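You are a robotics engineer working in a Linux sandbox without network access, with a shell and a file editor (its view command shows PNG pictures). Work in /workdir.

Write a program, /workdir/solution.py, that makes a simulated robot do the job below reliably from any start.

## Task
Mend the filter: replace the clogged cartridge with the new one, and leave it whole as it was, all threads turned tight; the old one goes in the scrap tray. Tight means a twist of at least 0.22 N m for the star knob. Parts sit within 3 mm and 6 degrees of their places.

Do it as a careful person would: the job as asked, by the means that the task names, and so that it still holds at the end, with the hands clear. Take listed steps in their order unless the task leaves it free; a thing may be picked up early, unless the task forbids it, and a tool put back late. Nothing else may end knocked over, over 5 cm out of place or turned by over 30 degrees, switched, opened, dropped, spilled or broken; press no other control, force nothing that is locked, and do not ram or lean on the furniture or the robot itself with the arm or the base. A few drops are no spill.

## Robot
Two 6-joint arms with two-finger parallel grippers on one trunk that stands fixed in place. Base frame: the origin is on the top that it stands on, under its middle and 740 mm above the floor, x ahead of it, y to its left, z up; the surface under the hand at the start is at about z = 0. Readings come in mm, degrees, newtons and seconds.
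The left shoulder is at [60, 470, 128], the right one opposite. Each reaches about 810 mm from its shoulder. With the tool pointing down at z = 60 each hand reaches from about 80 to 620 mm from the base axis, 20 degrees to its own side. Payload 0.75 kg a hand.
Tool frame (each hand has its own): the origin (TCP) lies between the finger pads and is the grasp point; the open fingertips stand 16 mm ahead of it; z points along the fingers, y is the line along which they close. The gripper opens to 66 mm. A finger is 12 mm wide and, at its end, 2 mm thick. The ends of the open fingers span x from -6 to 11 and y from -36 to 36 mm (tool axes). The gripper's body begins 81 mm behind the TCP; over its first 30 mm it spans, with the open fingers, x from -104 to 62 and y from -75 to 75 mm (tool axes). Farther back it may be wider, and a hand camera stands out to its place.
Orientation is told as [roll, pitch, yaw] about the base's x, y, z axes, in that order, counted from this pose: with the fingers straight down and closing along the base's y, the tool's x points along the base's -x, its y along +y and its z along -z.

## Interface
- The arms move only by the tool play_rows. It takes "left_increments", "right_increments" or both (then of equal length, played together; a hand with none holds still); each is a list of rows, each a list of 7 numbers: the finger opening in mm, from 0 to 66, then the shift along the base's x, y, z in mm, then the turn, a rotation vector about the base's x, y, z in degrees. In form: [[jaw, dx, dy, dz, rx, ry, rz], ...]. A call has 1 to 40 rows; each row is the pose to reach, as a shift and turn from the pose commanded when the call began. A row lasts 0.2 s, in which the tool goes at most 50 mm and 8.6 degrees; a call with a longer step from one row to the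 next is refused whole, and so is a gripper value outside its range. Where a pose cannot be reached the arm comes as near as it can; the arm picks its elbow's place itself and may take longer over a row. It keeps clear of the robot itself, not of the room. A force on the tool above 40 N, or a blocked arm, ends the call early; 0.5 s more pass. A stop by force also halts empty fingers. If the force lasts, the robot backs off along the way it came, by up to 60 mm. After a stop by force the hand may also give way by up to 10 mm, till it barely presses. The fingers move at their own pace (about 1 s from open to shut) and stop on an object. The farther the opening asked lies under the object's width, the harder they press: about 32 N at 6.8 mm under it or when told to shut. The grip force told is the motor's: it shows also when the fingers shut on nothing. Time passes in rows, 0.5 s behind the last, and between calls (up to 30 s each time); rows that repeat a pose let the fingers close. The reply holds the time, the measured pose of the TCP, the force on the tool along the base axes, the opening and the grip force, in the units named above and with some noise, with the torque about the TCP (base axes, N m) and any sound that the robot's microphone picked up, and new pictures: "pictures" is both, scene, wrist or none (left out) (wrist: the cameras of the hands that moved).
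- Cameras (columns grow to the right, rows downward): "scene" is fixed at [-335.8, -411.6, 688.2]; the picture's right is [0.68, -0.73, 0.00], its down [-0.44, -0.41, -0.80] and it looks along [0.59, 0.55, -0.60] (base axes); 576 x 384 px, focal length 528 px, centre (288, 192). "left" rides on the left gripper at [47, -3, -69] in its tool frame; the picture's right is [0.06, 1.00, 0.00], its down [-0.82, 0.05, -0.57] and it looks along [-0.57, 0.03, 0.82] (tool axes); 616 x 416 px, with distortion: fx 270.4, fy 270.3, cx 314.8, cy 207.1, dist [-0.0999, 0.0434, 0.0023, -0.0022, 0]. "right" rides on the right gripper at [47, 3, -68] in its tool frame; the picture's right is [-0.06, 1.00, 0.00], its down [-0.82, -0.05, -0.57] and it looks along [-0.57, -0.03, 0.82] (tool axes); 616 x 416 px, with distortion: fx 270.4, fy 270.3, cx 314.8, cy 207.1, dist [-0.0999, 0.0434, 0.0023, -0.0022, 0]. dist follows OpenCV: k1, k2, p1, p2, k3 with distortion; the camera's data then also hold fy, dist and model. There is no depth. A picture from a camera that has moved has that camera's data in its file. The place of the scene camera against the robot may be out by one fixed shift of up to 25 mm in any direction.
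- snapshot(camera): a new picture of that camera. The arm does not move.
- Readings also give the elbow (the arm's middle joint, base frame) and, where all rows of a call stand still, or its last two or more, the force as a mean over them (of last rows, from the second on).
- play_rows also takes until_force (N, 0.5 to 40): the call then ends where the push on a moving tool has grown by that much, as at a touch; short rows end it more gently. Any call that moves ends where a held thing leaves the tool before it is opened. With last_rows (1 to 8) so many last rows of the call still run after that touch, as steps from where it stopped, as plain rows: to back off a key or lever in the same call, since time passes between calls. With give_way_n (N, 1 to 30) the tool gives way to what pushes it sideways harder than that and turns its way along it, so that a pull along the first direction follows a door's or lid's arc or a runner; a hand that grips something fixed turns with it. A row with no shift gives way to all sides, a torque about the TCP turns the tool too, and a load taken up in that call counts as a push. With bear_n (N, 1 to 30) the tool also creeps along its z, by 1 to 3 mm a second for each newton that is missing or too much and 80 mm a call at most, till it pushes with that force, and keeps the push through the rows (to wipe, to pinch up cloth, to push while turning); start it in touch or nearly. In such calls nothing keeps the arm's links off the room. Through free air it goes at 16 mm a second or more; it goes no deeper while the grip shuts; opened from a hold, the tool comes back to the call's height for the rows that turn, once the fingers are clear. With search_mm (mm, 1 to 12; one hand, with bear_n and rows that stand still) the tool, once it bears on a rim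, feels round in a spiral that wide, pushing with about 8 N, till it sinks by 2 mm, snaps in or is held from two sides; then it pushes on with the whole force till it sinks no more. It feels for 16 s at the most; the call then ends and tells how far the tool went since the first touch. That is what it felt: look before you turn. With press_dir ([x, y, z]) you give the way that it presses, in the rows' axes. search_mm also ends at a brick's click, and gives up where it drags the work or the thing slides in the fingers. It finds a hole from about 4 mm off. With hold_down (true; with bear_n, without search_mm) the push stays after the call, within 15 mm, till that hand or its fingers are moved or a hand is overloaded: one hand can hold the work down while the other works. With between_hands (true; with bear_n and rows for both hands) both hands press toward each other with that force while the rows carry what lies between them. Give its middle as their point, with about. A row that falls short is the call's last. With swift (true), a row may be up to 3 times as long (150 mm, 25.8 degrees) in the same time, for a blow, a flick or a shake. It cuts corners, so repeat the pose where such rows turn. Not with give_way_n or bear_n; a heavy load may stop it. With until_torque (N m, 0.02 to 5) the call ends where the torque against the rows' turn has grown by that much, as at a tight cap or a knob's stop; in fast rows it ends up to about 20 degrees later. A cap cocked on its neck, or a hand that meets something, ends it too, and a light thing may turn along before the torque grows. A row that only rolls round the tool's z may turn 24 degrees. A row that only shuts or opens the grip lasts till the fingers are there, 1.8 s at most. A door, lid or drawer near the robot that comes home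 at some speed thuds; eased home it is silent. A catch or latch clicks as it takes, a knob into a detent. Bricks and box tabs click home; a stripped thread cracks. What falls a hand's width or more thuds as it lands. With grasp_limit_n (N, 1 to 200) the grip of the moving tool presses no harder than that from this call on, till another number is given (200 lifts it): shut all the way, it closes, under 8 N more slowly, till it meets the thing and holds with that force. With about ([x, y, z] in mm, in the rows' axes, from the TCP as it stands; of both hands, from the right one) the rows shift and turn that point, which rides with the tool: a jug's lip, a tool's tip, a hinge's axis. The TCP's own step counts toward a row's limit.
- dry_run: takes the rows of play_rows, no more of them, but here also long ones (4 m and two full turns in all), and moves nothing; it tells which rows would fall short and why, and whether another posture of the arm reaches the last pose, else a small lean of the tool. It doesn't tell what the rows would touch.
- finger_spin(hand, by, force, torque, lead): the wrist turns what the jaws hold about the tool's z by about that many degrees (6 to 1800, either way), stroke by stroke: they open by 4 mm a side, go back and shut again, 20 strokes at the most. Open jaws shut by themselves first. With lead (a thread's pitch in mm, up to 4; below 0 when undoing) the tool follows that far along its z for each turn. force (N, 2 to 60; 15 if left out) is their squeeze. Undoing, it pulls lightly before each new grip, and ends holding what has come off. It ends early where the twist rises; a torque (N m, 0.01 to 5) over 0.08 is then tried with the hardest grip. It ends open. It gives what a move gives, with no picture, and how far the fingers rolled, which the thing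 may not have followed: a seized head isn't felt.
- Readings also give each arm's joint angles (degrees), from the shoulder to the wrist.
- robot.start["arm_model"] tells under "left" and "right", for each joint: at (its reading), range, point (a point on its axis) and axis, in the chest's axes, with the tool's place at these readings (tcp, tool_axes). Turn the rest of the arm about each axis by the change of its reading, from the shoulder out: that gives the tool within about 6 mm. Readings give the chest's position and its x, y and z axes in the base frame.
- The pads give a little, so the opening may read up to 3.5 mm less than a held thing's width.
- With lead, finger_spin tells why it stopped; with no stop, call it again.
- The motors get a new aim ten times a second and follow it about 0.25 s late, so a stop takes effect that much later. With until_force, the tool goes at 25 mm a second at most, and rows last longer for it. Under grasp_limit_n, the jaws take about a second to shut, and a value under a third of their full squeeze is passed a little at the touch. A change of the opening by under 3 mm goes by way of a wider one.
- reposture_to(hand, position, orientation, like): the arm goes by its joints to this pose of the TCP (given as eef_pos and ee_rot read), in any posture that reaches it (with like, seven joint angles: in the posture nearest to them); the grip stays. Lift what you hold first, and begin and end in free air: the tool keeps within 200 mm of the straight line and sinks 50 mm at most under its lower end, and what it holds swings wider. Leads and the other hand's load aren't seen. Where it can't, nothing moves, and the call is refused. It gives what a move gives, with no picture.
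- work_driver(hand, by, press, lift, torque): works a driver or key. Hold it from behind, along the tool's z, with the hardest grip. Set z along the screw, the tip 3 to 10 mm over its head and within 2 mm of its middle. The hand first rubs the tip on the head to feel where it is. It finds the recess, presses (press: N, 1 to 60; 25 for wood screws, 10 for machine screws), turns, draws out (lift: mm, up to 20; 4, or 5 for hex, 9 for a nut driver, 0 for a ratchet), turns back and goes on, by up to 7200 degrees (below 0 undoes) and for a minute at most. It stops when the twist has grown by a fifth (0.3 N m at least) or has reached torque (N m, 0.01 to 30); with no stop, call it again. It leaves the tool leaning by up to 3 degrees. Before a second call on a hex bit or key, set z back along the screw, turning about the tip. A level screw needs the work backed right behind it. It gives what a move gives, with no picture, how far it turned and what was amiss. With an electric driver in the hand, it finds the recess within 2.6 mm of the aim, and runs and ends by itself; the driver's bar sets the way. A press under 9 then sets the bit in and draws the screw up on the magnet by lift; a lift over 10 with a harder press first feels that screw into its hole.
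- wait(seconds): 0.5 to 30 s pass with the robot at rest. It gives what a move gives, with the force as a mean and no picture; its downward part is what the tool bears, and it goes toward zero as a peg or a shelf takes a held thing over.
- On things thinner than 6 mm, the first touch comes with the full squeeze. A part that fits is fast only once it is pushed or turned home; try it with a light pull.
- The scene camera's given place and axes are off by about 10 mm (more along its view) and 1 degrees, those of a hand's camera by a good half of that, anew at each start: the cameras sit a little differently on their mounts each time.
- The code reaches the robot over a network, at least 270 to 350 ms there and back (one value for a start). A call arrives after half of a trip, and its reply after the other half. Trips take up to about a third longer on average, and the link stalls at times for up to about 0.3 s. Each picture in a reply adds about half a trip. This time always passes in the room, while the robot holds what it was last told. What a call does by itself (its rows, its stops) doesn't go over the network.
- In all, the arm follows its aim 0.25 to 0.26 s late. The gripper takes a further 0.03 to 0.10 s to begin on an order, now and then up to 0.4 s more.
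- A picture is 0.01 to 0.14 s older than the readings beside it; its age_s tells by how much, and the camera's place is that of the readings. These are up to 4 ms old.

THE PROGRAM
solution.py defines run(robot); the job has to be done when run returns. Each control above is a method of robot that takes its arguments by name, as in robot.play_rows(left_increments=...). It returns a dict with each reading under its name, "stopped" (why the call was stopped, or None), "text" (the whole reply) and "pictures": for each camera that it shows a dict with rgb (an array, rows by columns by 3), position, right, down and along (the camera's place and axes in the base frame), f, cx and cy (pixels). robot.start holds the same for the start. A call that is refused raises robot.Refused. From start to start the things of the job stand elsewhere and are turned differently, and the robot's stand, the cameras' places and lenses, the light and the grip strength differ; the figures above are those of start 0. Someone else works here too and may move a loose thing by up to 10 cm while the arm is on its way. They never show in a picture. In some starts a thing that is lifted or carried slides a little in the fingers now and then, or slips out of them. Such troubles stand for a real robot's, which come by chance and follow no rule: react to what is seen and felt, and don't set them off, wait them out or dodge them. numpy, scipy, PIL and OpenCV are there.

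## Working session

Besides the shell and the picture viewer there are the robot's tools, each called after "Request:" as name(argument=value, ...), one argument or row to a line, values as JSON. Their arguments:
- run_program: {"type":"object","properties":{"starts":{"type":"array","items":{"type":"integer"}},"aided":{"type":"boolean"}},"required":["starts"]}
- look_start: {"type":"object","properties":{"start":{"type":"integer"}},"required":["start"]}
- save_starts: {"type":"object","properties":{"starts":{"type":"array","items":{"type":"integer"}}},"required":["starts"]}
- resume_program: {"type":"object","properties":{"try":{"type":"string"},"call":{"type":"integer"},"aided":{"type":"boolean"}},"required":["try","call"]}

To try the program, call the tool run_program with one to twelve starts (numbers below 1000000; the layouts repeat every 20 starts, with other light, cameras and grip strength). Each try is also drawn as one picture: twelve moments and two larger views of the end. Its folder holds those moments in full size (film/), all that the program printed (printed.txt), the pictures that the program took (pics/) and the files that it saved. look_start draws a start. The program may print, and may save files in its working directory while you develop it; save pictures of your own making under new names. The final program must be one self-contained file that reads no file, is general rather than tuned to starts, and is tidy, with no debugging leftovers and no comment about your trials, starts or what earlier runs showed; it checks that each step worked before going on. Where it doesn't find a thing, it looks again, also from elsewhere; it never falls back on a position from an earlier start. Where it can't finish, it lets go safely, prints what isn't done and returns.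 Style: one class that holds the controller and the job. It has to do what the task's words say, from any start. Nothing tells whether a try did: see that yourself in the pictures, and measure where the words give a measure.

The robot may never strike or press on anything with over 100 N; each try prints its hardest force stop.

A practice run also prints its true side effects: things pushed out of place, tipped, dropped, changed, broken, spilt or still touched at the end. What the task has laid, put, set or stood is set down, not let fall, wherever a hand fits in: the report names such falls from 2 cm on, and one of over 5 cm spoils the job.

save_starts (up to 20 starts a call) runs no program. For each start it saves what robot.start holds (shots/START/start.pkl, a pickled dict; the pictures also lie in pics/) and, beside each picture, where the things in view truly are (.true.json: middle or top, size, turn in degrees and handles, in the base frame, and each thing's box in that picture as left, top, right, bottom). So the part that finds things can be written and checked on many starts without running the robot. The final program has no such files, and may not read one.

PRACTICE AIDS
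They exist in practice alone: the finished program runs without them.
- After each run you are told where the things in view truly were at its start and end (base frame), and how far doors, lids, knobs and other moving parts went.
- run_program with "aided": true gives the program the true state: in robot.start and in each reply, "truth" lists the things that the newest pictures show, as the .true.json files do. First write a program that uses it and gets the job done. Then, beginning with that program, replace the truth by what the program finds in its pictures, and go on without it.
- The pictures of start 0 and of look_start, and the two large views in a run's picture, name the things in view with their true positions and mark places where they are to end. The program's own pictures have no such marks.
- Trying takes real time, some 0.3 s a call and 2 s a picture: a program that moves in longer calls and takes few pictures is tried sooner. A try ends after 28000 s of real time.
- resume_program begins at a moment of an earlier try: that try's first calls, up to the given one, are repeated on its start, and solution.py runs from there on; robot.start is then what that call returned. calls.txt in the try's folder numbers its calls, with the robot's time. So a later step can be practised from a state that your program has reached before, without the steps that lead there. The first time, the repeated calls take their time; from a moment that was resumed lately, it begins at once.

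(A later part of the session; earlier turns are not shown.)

View /tmp/m0.png

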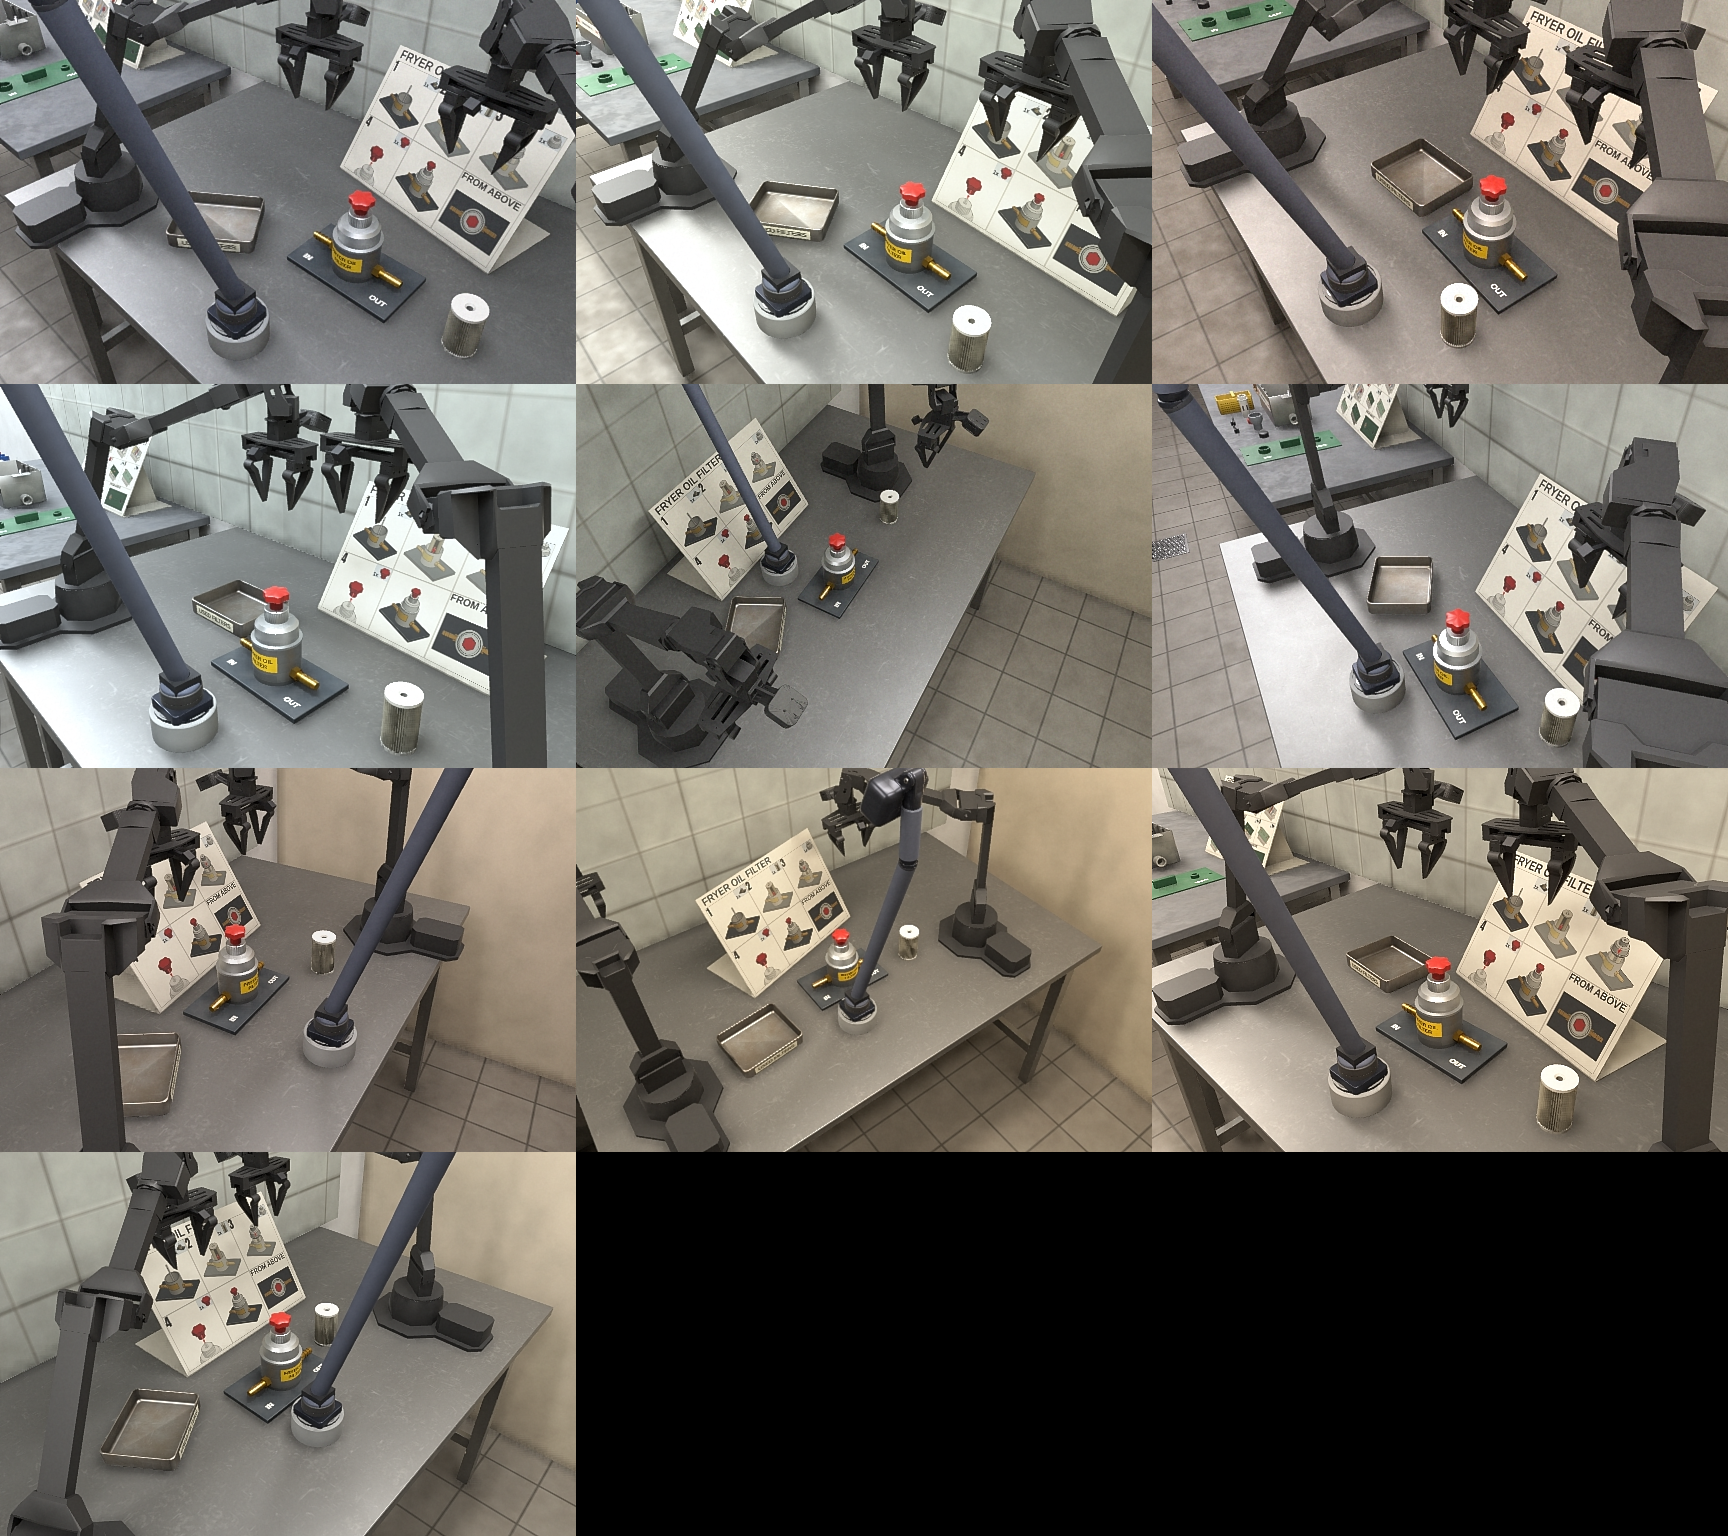

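View /tmp/m1.png

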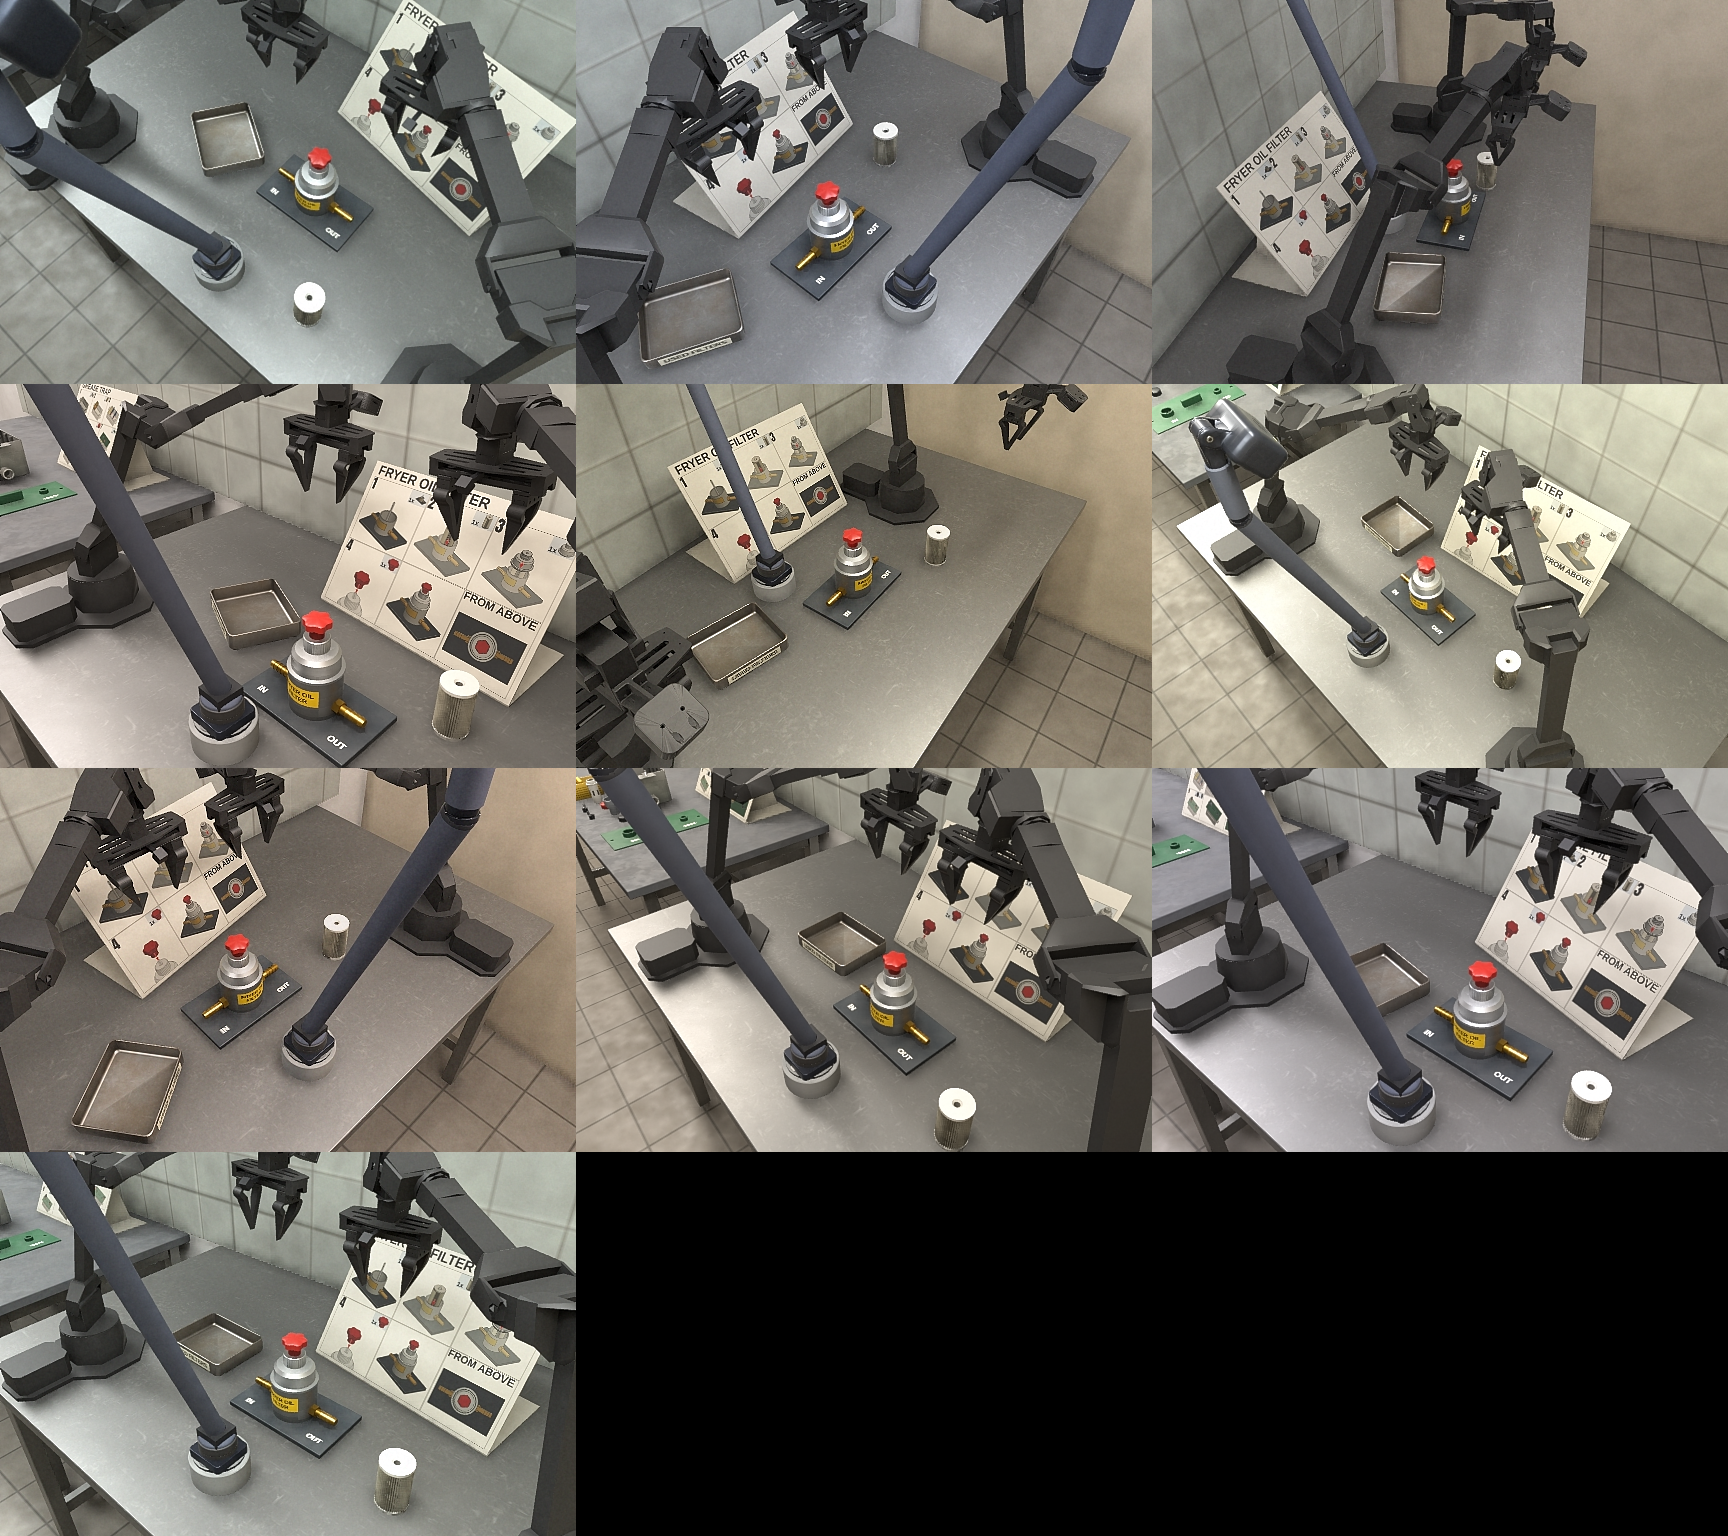

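```bash
mkdir -p /workdir/dev && cd /workdir && cat > dev/base.py <<'EOF'
import numpy as np, pickle, time
from scipy.spatial.transform import Rotation as Rot
R0=np.diag([-1.,1,-1])
def rpy2R(rpy): return Rot.from_euler('xyz',rpy,degrees=True).as_matrix()@R0
def R2rpy(R): return Rot.from_matrix(R@R0.T).as_euler('xyz',degrees=True)
np.set_printoptions(precision=2,suppress=True,linewidth=200)
class B:
    def __init__(s,robot):
        s.r=robot; s.o=robot.start; s.log=[('start',{},robot.start)]
        s.jaw={h:(66. if robot.start[h+'_gripper_force']<3 else 0.) for h in('left','right')}
    def call(s,name,tag='',**k):
        o=getattr(s.r,name)(**k)
        if 'left_eef_pos' in o: s.o=o
        s.log.append((name+':'+tag,k,o)); return o
    def pose(s,h): return np.array(s.o[h+'_eef_pos']),rpy2R(s.o[h+'_ee_rot'])
    def show(s,h,tag=''):
        o=s.o
        print(len(s.log)-1,tag,'t',o['clock'],h,o[h+'_eef_pos'],o[h+'_ee_rot'],'F',o[h+'_contact_force'],'T',o[h+'_wrist_torque'],'w',o[h+'_gripper_width'],o[h+'_gripper_force'],'stop',o['stopped'])
    def truth(s,*names):
        for t in s.o.get('truth',[]) if isinstance(s.o.get('truth'),list) else s.o.get('truth',{}).get('things',[]):
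            if any(n in t['name'] for n in names): print('     truth',t['name'],t.get('centre'),t.get('yaw'),t.get('tilt'),t.get('foot_top_z'))
    def step(s,h,d=(0,0,0),rv=(0,0,0),v=35,w=7,hold=1,jaw=None,**k):
        if jaw is not None: s.jaw[h]=jaw
        d=np.array(d,float); rv=np.array(rv,float)
        n=int(max(1,np.ceil(np.linalg.norm(d)/v),np.ceil(np.linalg.norm(rv)/w)))
        rows=[[s.jaw[h],*(d*i/n),*(rv*i/n)] for i in range(1,n+1)]
        rows+=[rows[-1]]*hold
        rows=[[float(x) for x in r] for r in rows]
        return s.call('play_rows',**{h+'_increments':rows},**k)
    def move(s,h,p,rpy,it=1,pictures=None,**k):
        R=rpy2R(rpy) if np.ndim(rpy)==1 else rpy
        for i in range(it):
            p0,Rm=s.pose(h)
            kk=dict(k)
            if pictures and i==it-1: kk['pictures']=pictures
            o=s.step(h,np.array(p)-p0,Rot.from_matrix(R@Rm.T).as_rotvec(degrees=True),**kk)
            p0,Rm=s.pose(h)
            print('   err',p0-p,Rot.from_matrix(Rm@R.T).as_rotvec(degrees=True),o[h+'_contact_force'],o['stopped'])
        return o
    def save(s):
        pickle.dump(s.log,open('log.pkl','wb'))
EOF
cat > dev/e1.py <<'EOF'
def run(robot):
    b=B(robot)
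    try:
        print(robot.start.keys()); print(robot.start.get('truth'))
        o=b.move('left',[250,300,280],[0,0,0],it=2)
        print(o['text'])
        for p,rpy in [([200,-50,260],[0,0,0]),([150,-50,220],[0,0,0]),([240,-130,240],[0,0,70]),([220,-100,200],[0,0,70]),([240,-50,230],[0,0,70]),([240,-50,210],[0,0,0]),([240,-50,210],[0,0,-60]),([240,-50,210],[0,0,140]),([200,-170,220],[0,20,70]),([200,-170,180],[0,-25,70])]:
            o=b.move('right',p,rpy,it=3,pictures='wrist')
            b.show('right')
        print(o['text'])
        o=b.move('right',[170,-270,180],[0,0,0],it=3,pictures='both')
        for p,rpy in [([200,50,220],[0,0,-70]),([220,10,220],[0,-20,-70]),([200,70,160],[0,-40,-70]),([100,220,200],[0,0,0])]:
            o=b.move('left',p,rpy,it=3,pictures='wrist')
            b.show('left')
        o=b.call('dry_run',left_increments=[[66,140,-270,50,0,0,0]]); print(o)
        o=b.call('snapshot',camera='left'); print(o.keys(),o['text'])
    finally:
        b.save()
EOF
cat dev/base.py dev/e1.py > solution.py
```

```text
(no output)
```

Request:
run_program(
  starts=[0],
  aided=true,
)

```text
start 0: the program ran to its end; ended at 82 s after 49 calls; force stops 0; side effects: none; picture: runs/002_start0/film.png
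truly, at the start (base frame, mm): new cartridge middle [225.0, -269.0, 45.0], turned -105.0 degrees; filter cover middle [240.0, -50.0, 110.0], turned -90.0 degrees; star knob middle [240.0, -50.0, 157.0], turned -90.0 degrees; filter scrap top [150.0, 224.0, 4.0], turned -55.0 degrees; oil filter bowl middle [240.0, -50.0, 78.0], turned -90.0 degrees; scrap tray middle [150.0, 224.0, 18.0], turned -55.0 degrees; oil filter leaflet middle [535.0, -46.0, 133.0], turned -102.0 degrees
truly, at the end (base frame, mm): new cartridge middle [225.0, -269.0, 45.0], turned -105.0 degrees; filter cover middle [240.0, -50.0, 110.0], turned -90.0 degrees; star knob middle [240.0, -50.0, 157.0], turned -90.0 degrees; filter scrap top [150.0, 224.0, 4.0], turned -55.0 degrees; scrap tray middle [150.0, 224.0, 18.0], turned -55.0 degrees; oil filter bowl middle [240.0, -50.0, 78.0], turned -90.0 degrees; oil filter leaflet middle [535.0, -46.0, 133.0], turned -102.0 degrees
.4] F [0.3, -3.0, 0.0] T [0.14, 0.06, 0.01] w 66.0 0.1 stop None
   err [ 0.3 -1.3 -1.8] [0.09 0.03 0.  ] [2.7, -6.8, 2.8] None
   err [ 0.2 -0.6 -0.7] [0. 0. 0.] [2.6, -6.9, 2.3] None
   err [ 0.2 -0.5 -0.6] [0. 0. 0.] [2.2, -4.6, 0.2] None
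41  t 70.7 left [220.2, 9.5, 219.4] [0.0, -20.0, -70.0] F [2.2, -4.6, 0.2] T [-0.1, -0.02, -0.01] w 66.0 0.2 stop None
   err [-1.   1.8  7. ] [-0.44 -0.24 -0.34] [0.0, -4.7, 0.4] None
   err [0.4 1.2 7.5] [-1.06 -0.31  0.13] [-0.5, -1.0, 2.2] None
   err [1.3 0.7 0. ] [-0.02 -0.25  0.29] [0.6, 0.5, 0.7] None
44  t 74.8 left [201.3, 70.7, 160.0] [0.3, -40.1, -69.9] F [0.6, 0.5, 0.7] T [-0.12, 0.01, 0.01] w 66.0 0.0 stop None
   err [ 0.2 -0.7 -6.2] [ 1.1 -0.2 -0.3] [0.6, -1.0, -1.9] None
   err [-0.8  1.4 -0.4] [0.3 0.1 0.1] [0.8, -0.4, -1.3] None
   err [-0.7  1.2  0.1] [0.1 0.1 0.1] [0.0, -0.2, -1.8] None
47  t 80.8 left [99.3, 221.2, 200.1] [0.1, 0.1, 0.1] F [0.0, -0.2, -1.8] T [0.13, 0.04, 0.02] w 66.0 0.1 stop None
{'stopped': None, 'text': 'left hand would fall short: row 1 (row 1: the arm is stretched; short by 36.0 mm and 0.0 degrees; no clear posture reaches the last pose from here; it does with the tool turned by [-30.0, 0.0, 0.0] degrees about the base axes)', 'left hand would fall short': 'row 1 (row 1: the arm is stretched; short by 36.0 mm and 0.0 degrees; no clear posture reaches the last pose from here; it does with the tool turned by [-30.0, 0.0, 0.0] degrees about the base axes)', 'truth': [{'name': 'new cartridge', 'centre': [225.0, -269.0, 45.0], 'size': [54.0, 54.0, 90.0], 'yaw': -105.0, 'tilt': 0, 'foot_top_z': [0.0, 90.0]}, {'name': 'filter cover', 'centre': [240.0, -50.0, 110.0], 'size': [88.0, 88.0, 65.0], 'yaw': -90.0, 'tilt': 0, 'foot_top_z': [77.0, 142.0]}, {'name': 'star knob', 'centre': [240.0, -50.0, 157.0], 'size': [38.0, 44.0, 30.0], 'yaw': -90.0, 'tilt': 0, 'foot_top_z': [142.0, 172.0]}, {'name': 'filter scrap', 'top': [150.0, 224.0, 4.0], 'size': [164.0, 134.0], 'yaw': -55.0}, {'name': 'scrap tray', 'centre': [150.0, 224.0, 18.0], 'size':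 [170.0, 140.0, 35.0], 'yaw': -55.0, 'tilt': 0, 'foot_top_z': [0.0, 35.0]}, {'name': 'oil filter bowl', 'centre': [240.0, -50.0, 78.0], 'size': [220.0, 130.0, 156.0], 'yaw': -90.0, 'tilt': 0, 'foot_top_z': [0.0, 156.0]}, {'name': 'oil filter leaflet', 'centre': [535.0, -46.0, 133.0], 'size': [420.0, 193.0, 265.0], 'yaw': -102.0, 'tilt': 0, 'foot_top_z': [0.0, 265.0]}], 'pictures': {}}
dict_keys(['stopped', 'text', 'taken', 'truth', 'pictures']) taken
```

```bash
cd /workdir; ls runs runs/002_start0 runs/002_start0/*/; cat runs/002_start0/printed.txt | cut -c1-250; head -5 runs/002_start0/calls.txt | cut -c1-300
```

```text
runs:
002_start0

runs/002_start0:
calls.txt
film
film.png
log.pkl
pics
printed.txt
solution.py

runs/002_start0/film/:
00_0s.png
01_6s.png
02_16s.png
03_22s.png
04_29s.png
05_40s.png
06_48s.png
07_60s.png
08_61s.png
09_67s.png
10_78s.png
11_82s.png

runs/002_start0/pics/:
000_left.json
000_left.png
000_right.json
000_right.png
000_scene.json
000_scene.png
006_right.json
006_right.png
010_right.json
010_right.png
014_right.json
014_right.png
017_right.json
017_right.png
021_right.json
021_right.png
025_right.json
025_right.png
029_right.json
029_right.png
033_right.json
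033_right.png
037_right.json
037_right.png
041_right.json
041_right.png
045_right.json
045_right.png
045_scene.json
045_scene.png
048_left.json
048_left.png
052_left.json
052_left.png
056_left.json
056_left.png
060_left.json
060_left.png
062_left.json
062_left.png
dict_keys(['stopped', 'text', 'clock', 'left_eef_pos', 'left_ee_rot', 'left_contact_force', 'left_wrist_torque', 'left_gripper_width', 'left_gripper_force', 'left_joint angles', 'left_elbow', 'right_eef_pos', 'right_ee_rot', 'right_contact_force', 'r
[{'name': 'new cartridge', 'centre': [225.0, -269.0, 45.0], 'size': [54.0, 54.0, 90.0], 'yaw': -105.0, 'tilt': 0, 'foot_top_z': [0.0, 90.0]}, {'name': 'filter cover', 'centre': [240.0, -50.0, 110.0], 'size': [88.0, 88.0, 65.0], 'yaw': -90.0, 'tilt': 
   err [-0.4 -0.7  5.5] [-0.3  0.2  0. ] [3.1, -3.3, 2.8] None
   err [-0.1  1.1 -0.9] [-0.1  0.   0. ] [3.0, -2.2, 2.5] None
clock: 3.5
left_eef_pos: [249.9, 301.1, 279.1]
left_ee_rot: [-0.1, 0.0, 0.0]
left_contact_force: [3.0, -2.2, 2.5]
left_wrist_torque: [0.07, 0.12, -0.04]
left_gripper_width: 66.0
left_gripper_force: 0.1
left_joint angles: [41.6, -19.2, 0.0, 100.0, 0.1, 99.2, 41.5]
left_elbow: [28.0, 498.0, 431.0]
right_eef_pos: [296.2, -193.4, 296.5]
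right_ee_rot: [-0.7, 0.4, 0.2]
right_contact_force: [0.1, -0.3, 1.4]
right_wrist_torque: [0.07, -0.02, -0.01]
right_gripper_width: 66.0
right_gripper_force: 0.0
right_joint angles: [49.6, 3.0, 0.0, 73.1, -0.1, 104.7, 49.3]
right_elbow: [109.1, -412.9, 424.0]
left joints allow a turn about the tool's z of: [210.0, -130.0]
chest position: [0.0, -0.0, 128.1]
chest axes: [[1.0, 0.0, 0.0], [0.0, 1.0, 0.0], [0.0, 0.0, 1.0]]
   err [-1.2 -1.2 -1. ] [-0.3 -0.2  0.3] [-1.6, -5.8, -3.4] None
   err [ 0.6 -1.3 -0.4] [-0.1  0.   0. ] [-1.5, -6.9, -3.6] None
   err [ 1.4  1.7 -0.2] [ 0.1 -0.1 -0.2] [-1.5, -6.5, -4.1] None
5  t 8.1 right [201.4, -48.3, 259.8] [0.1, -0.1, -0.2] F [-1.5, -6.5, -4.1] T [0.14, -0.08, 0.01] w 66.0 0.2 stop None
   err [ 0.1  4.1 -5.5] [-0.7  0.2  0. ] [0.9, 8.6, 2.7] None
   err [-0.5  0.   0.3] [0.  0.  0.1] [2.0, 6.6, 2.4] None
   err [-0.5 -0.1  0.3] [0.  0.  0.1] [1.4, 7.3, 1.3] None
8  t 12.1 right [149.5, -50.1, 220.3] [0.0, 0.0, 0.1] F [1.4, 7.3, 1.3] T [-0.08, -0.01, -0.01] w 66.0 0.0 stop None
   err [ 1.4 -1.3  2.2] [-0.22  2.   -0.71] [3.7, 6.6, 1.9] None
   err [-1.  -1.1  0.7] [-0.09  0.35  0.5 ] [3.4, 5.3, 2.0] None
   err [-0.1 -0.7 -0.4] [0.22 0.03 0.  ] [2.1, 5.6, 2.4] None
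11  t 17.6 right [239.9, -130.7, 239.6] [0.1, -0.2, 70.0] F [2.1, 5.6, 2.4] T [-0.12, 0.11, 0.02] w 66.0 0.1 stop None
   err [-0.7  0.1  7.9] [ 0.65 -0.56 -0.  ] [0.9, -0.2, 2.4] None
   err [-0.7 -0.5  0.1] [ 0.12 -0.26 -0.  ] [1.3, 1.3, 2.4] None
   err [ 1.  -0.9 -2.2] [-0.19  0.07 -0.  ] [-1.3, -2.0, -1.0] None
14  t 21.6 right [221.0, -100.9, 197.8] [0.0, 0.2, 70.0] F [-1.3, -2.0, -1.0] T [0.1, -0.11, -0.01] w 66.0 0.0 stop None
   err [ 0.4 -0.1 -4.8] [-0.34  0.23 -0.  ] [-3.5, -7.7, -4.1] None
   err [-0.3  2.1  0. ] [-0.13 -0.06  0.  ] [1.1, 1.5, 1.7] None
   err [-0.1  1.8 -0.3] [-0.19  0.07 -0.  ] [2.0, 5.0, 3.0] None
17  t 25.6 right [239.9, -48.2, 229.7] [0.0, 0.2, 70.0] F [2.0, 5.0, 3.0] T [0.05, 0.01, -0.03] w 66.0 0.1 stop None
   err [ 0.9 -1.8 -3.1] [-1.5  -0.7   0.19] [1.0, 1.9, -0.3] None
   err [-1.3  0.2 -2.4] [-0.6 -0.1 -0. ] [3.5, 8.4, 3.2] None
   err [0.9 0.  0. ] [ 0.3  0.2 -0.2] [4.8, 9.5, 2.5] None
20  t 31.4 right [240.9, -50.0, 210.0] [0.3, 0.2, -0.2] F [4.8, 9.5, 2.5] T [-0.16, 0.0, -0.01] w 66.0 0.1 stop None
   err [ 0.  -2.6  4.4] [-0.77 -1.26  0.31] [-2.3, -4.0, -2.7] None
   err [-1.3 -0.5  4.6] [ 0.03 -0.45 -0.1 ] [-1.6, -2.9, -0.8] None
   err [1.3 0.7 3.4] [ 0.63 -0.1  -0.2 ] [0.6, 1.0, 2.5] None
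23  t 36.7 right [241.3, -49.3, 213.4] [0.4, 0.5, -60.2] F [0.6, 1.0, 2.5] T [-0.18, 0.02, -0.02] w 66.0 0.1 stop None
   err [1.2 0.8 0.4] [ -0.32  -0.58 111.8 ] [-1.7, -2.1, 0.2] None
   err [2.  0.2 0. ] [ -0.32  -0.58 111.7 ] [0.3, 0.1, 1.5] None
   err [ 3.   0.2 -0.3] [ -0.24  -0.44 111.5 ] [0.4, -0.2, 2.3] None
26  t 41.3 right [243.0, -49.8, 209.7] [0.3, 0.3, -108.5] F [0.4, -0.2, 2.3] T [-0.08, -0.04, -0.03] w 66.0 0.1 stop None
   err [ 1.   1.5 -3.6] [-2.13  0.59 -0.83] [2.6, 6.3, 2.4] None
   err [0.4 0.7 1. ] [ 0.06 -0.12  0.23] [2.0, 6.6, 2.9] None
   err [ 0.2  0.3 -0.3] [ 0.06 -0.12  0.23] [3.1, 6.1, 1.4] None
29  t 50.1 right [200.2, -169.7, 219.7] [-0.1, 19.9, 70.2] F [3.1, 6.1, 1.4] T [-0.13, 0.04, 0.01] w 66.0 0.0 stop None
   err [-1.1 -2.4  0.9] [ 0.09 -0.03  0.2 ] [1.3, 3.5, 2.0] None
   err [-0.6 -1.6  1.2] [ 0.41 -0.05  0.14] [0.3, 0.2, 1.6] None
   err [-0.5 -1.5  0.5] [ 0.31  0.27 -0.33] [-1.1, -2.4, -0.2] None
32  t 55.0 right [199.5, -171.5, 180.5] [0.4, -25.2, 69.5] F [-1.1, -2.4, -0.2] T [0.01, 0.01, 0.02] w 66.0 0.1 stop None
clock: 55.0
left_eef_pos: [248.8, 302.1, 278.7]
left_ee_rot: [-0.1, -0.2, -0.1]
left_contact_force: [0.6, 0.6, 0.2]
left_wrist_torque: [0.0, 0.0, 0.0]
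left_gripper_width: 66.0
left_gripper_force: 0.0
left_joint angles: [41.7, -19.5, 0.0, 100.4, 0.0, 99.0, 41.5]
left_elbow: [27.0, 498.9, 431.1]
right_eef_pos: [199.5, -171.5, 180.5]
right_ee_rot: [0.4, -25.2, 69.5]
right_contact_force: [-1.1, -2.4, -0.2]
right_wrist_torque: [0.01, 0.01, 0.02]
right_gripper_width: 66.0
right_gripper_force: 0.1
right_joint angles: [63.1, -20.1, 0.0, 123.4, 3.9, 51.7, -8.2]
right_elbow: [38.7, -512.1, 430.0]
right joints allow a turn about the tool's z of: [180.0, -160.0]
chest position: [0.0, -0.0, 128.1]
chest axes: [[1.0, 0.0, 0.0], [0.0, 1.0, 0.0], [0.0, 0.0, 1.0]]
   err [ 0.5  2.8 -2.2] [-1.4  -0.21  0.6 ] [0.0, 0.8, -2.3] None
   err [0.9 1.1 3. ] [ 0.1 -0.3 -0.4] [2.1, 2.7, 0.9] None
   err [-0.4 -0.8  1.3] [ 0.  -0.1  0.1] [1.5, 3.4, 2.2] None
   err [ 1.6  1.7 -3.2] [0.61 0.65 0.6 ] [-2.4, 5.4, -3.9] None
   err [-0.7 -0.3 -3. ] [ 0.34  0.23 -0.1 ] [0.4, -0.3, 0.2] None
   err [-0.4 -0.9 -3.1] [ 0.15  0.16 -0.4 ] [0.3, -3.0, 0.0] None
38  t 66.5 left [199.6, 49.1, 216.9] [-0.1, 0.2, -70.4] F [0.3, -3.0, 0.0] T [0.14, 0.06, 0.01] w 66.0 0.1 stop None
   err [ 0.3 -1.3 -1.8] [0.09 0.03 0.  ] [2.7, -6.8, 2.8] None
   err [ 0.2 -0.6 -0.7] [0. 0. 0.] [2.6, -6.9, 2.3] None
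   err [ 0.2 -0.5 -0.6] [0. 0. 0.] [2.2, -4.6, 0.2] None
41  t 70.7 left [220.2, 9.5, 219.4] [0.0, -20.0, -70.0] F [2.2, -4.6, 0.2] T [-0.1, -0.02, -0.01] w 66.0 0.2 stop None
   err [-1.   1.8  7. ] [-0.44 -0.24 -0.34] [0.0, -4.7, 0.4] None
   err [0.4 1.2 7.5] [-1.06 -0.31  0.13] [-0.5, -1.0, 2.2] None
   err [1.3 0.7 0. ] [-0.02 -0.25  0.29] [0.6, 0.5, 0.7] None
44  t 74.8 left [201.3, 70.7, 160.0] [0.3, -40.1, -69.9] F [0.6, 0.5, 0.7] T [-0.12, 0.01, 0.01] w 66.0 0.0 stop None
   err [ 0.2 -0.7 -6.2] [ 1.1 -0.2 -0.3] [0.6, -1.0, -1.9] None
   err [-0.8  1.4 -0.4] [0.3 0.1 0.1] [0.8, -0.4, -1.3] None
   err [-0.7  1.2  0.1] [0.1 0.1 0.1] [0.0, -0.2, -1.8] None
47  t 80.8 left [99.3, 221.2, 200.1] [0.1, 0.1, 0.1] F [0.0, -0.2, -1.8] T [0.13, 0.04, 0.02] w 66.0 0.1 stop None
{'stopped': None, 'text': 'left hand would fall short: row 1 (row 1: the arm is stretched; short by 36.0 mm and 0.0 degrees; no clear posture reaches the last pose from here; it does with the tool turned by [-30.0, 0.0, 0.0] degrees about the base ax
dict_keys(['stopped', 'text', 'taken', 'truth', 'pictures']) taken
1 2.3 s play_rows
2 3.5 s play_rows
3 5.7 s play_rows
4 6.9 s play_rows
5 8.1 s play_rows
```

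View /workdir/runs/002_start0/film.png

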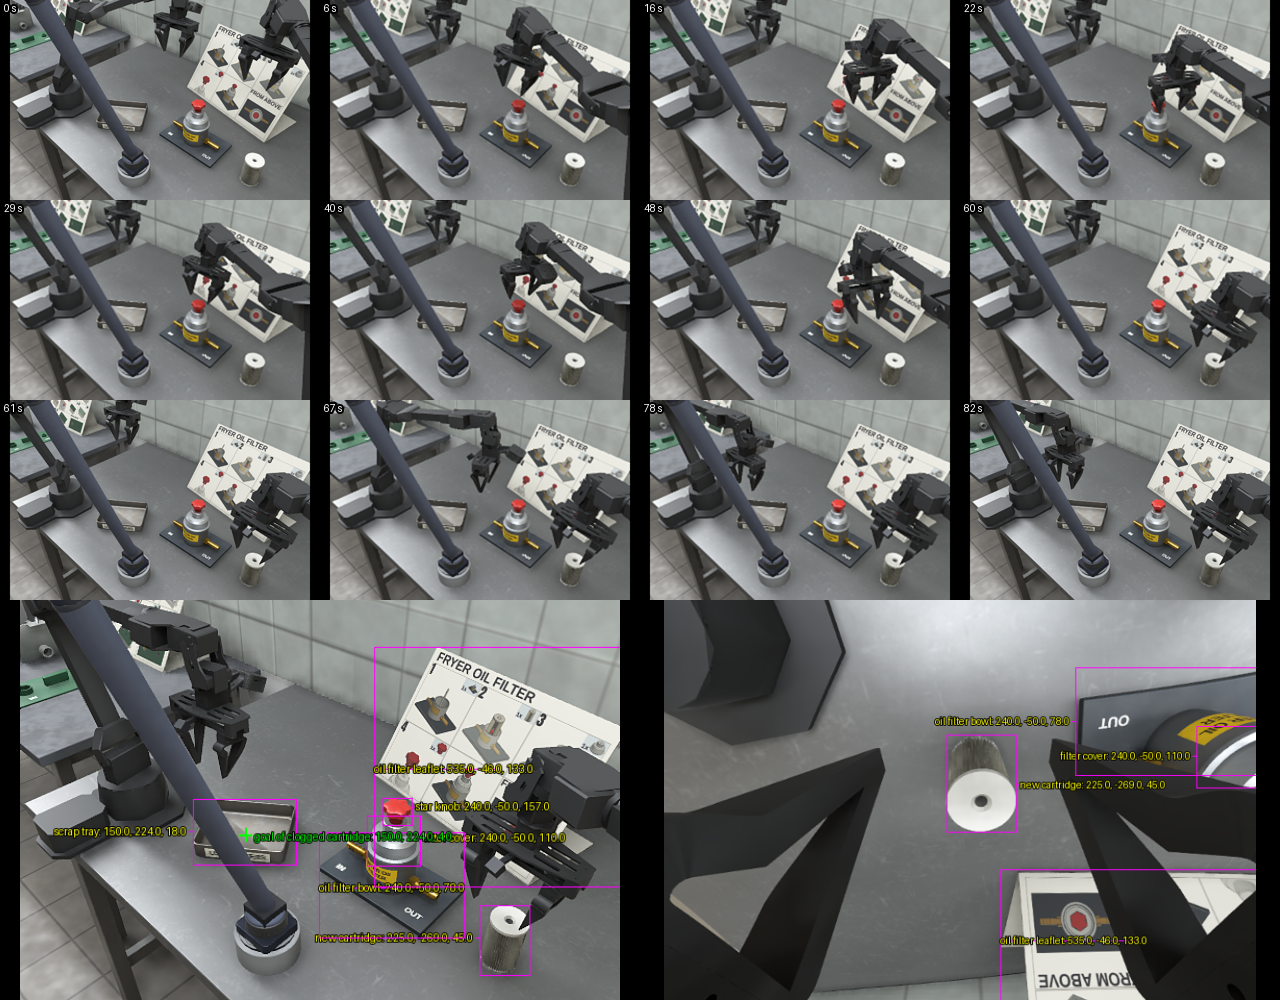

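```bash
cd /workdir; cat > dev/util.py <<'EOF'
import numpy as np, pickle, cv2
from PIL import Image
np.set_printoptions(precision=2,suppress=True,linewidth=200)
def load(run):
    import glob
    d=glob.glob(f'/workdir/runs/{run:03d}_*')[0]
    return pickle.load(open(d+'/log.pkl','rb'))
def pics(log,cams=('left','right')):
    return [(i,c,p,o) for i,(n,k,o) in enumerate(log) for c,p in o.get('pictures',{}).items() if c in cams]
def sheet(ims,path,cols=3,labels=None,scale=1):
    if scale!=1: ims=[cv2.resize(i,None,fx=scale,fy=scale,interpolation=cv2.INTER_AREA if scale<1 else cv2.INTER_CUBIC) for i in ims]
    h=max(i.shape[0] for i in ims); w=max(i.shape[1] for i in ims)
    S=np.zeros((h*((len(ims)+cols-1)//cols),w*cols,3),np.uint8)
    for k,i in enumerate(ims):
        y,x=h*(k//cols),w*(k%cols)
        if i.ndim==2: i=np.dstack([i]*3)
        S[y:y+i.shape[0],x:x+i.shape[1]]=i
        if labels: cv2.putText(S,str(labels[k]),(x+4,y+16),0,0.55,(0,255,0),1,cv2.LINE_AA)
    Image.fromarray(S).save(path)
def proj(p,X):
    X=np.atleast_2d(X)-p['position']
    z=X@p['along']; x=X@p['right']/z; y=X@p['down']/z
    if 'dist' in p:
        k1,k2,p1,p2,k3=p['dist']; r2=x*x+y*y; g=1+k1*r2+k2*r2*r2+k3*r2**3
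        x,y=x*g+2*p1*x*y+p2*(r2+2*x*x),y*g+p1*(r2+2*y*y)+2*p2*x*y
    return np.c_[p['cx']+p['f']*x,p['cy']+p.get('fy',p['f'])*y]
EOF
cd dev; python3 -c "
from util import *
P=pics(load(2))[2:]
sheet([p['rgb'][::-1,::-1] for i,c,p,o in P[:9]],'/tmp/a.png',3,[(i,c) for i,c,p,o in P[:9]])
sheet([p['rgb'][::-1,::-1] for i,c,p,o in P[9:]],'/tmp/b.png',3,[(i,c) for i,c,p,o in P[9:]])
"
```

```text
(no output)
```

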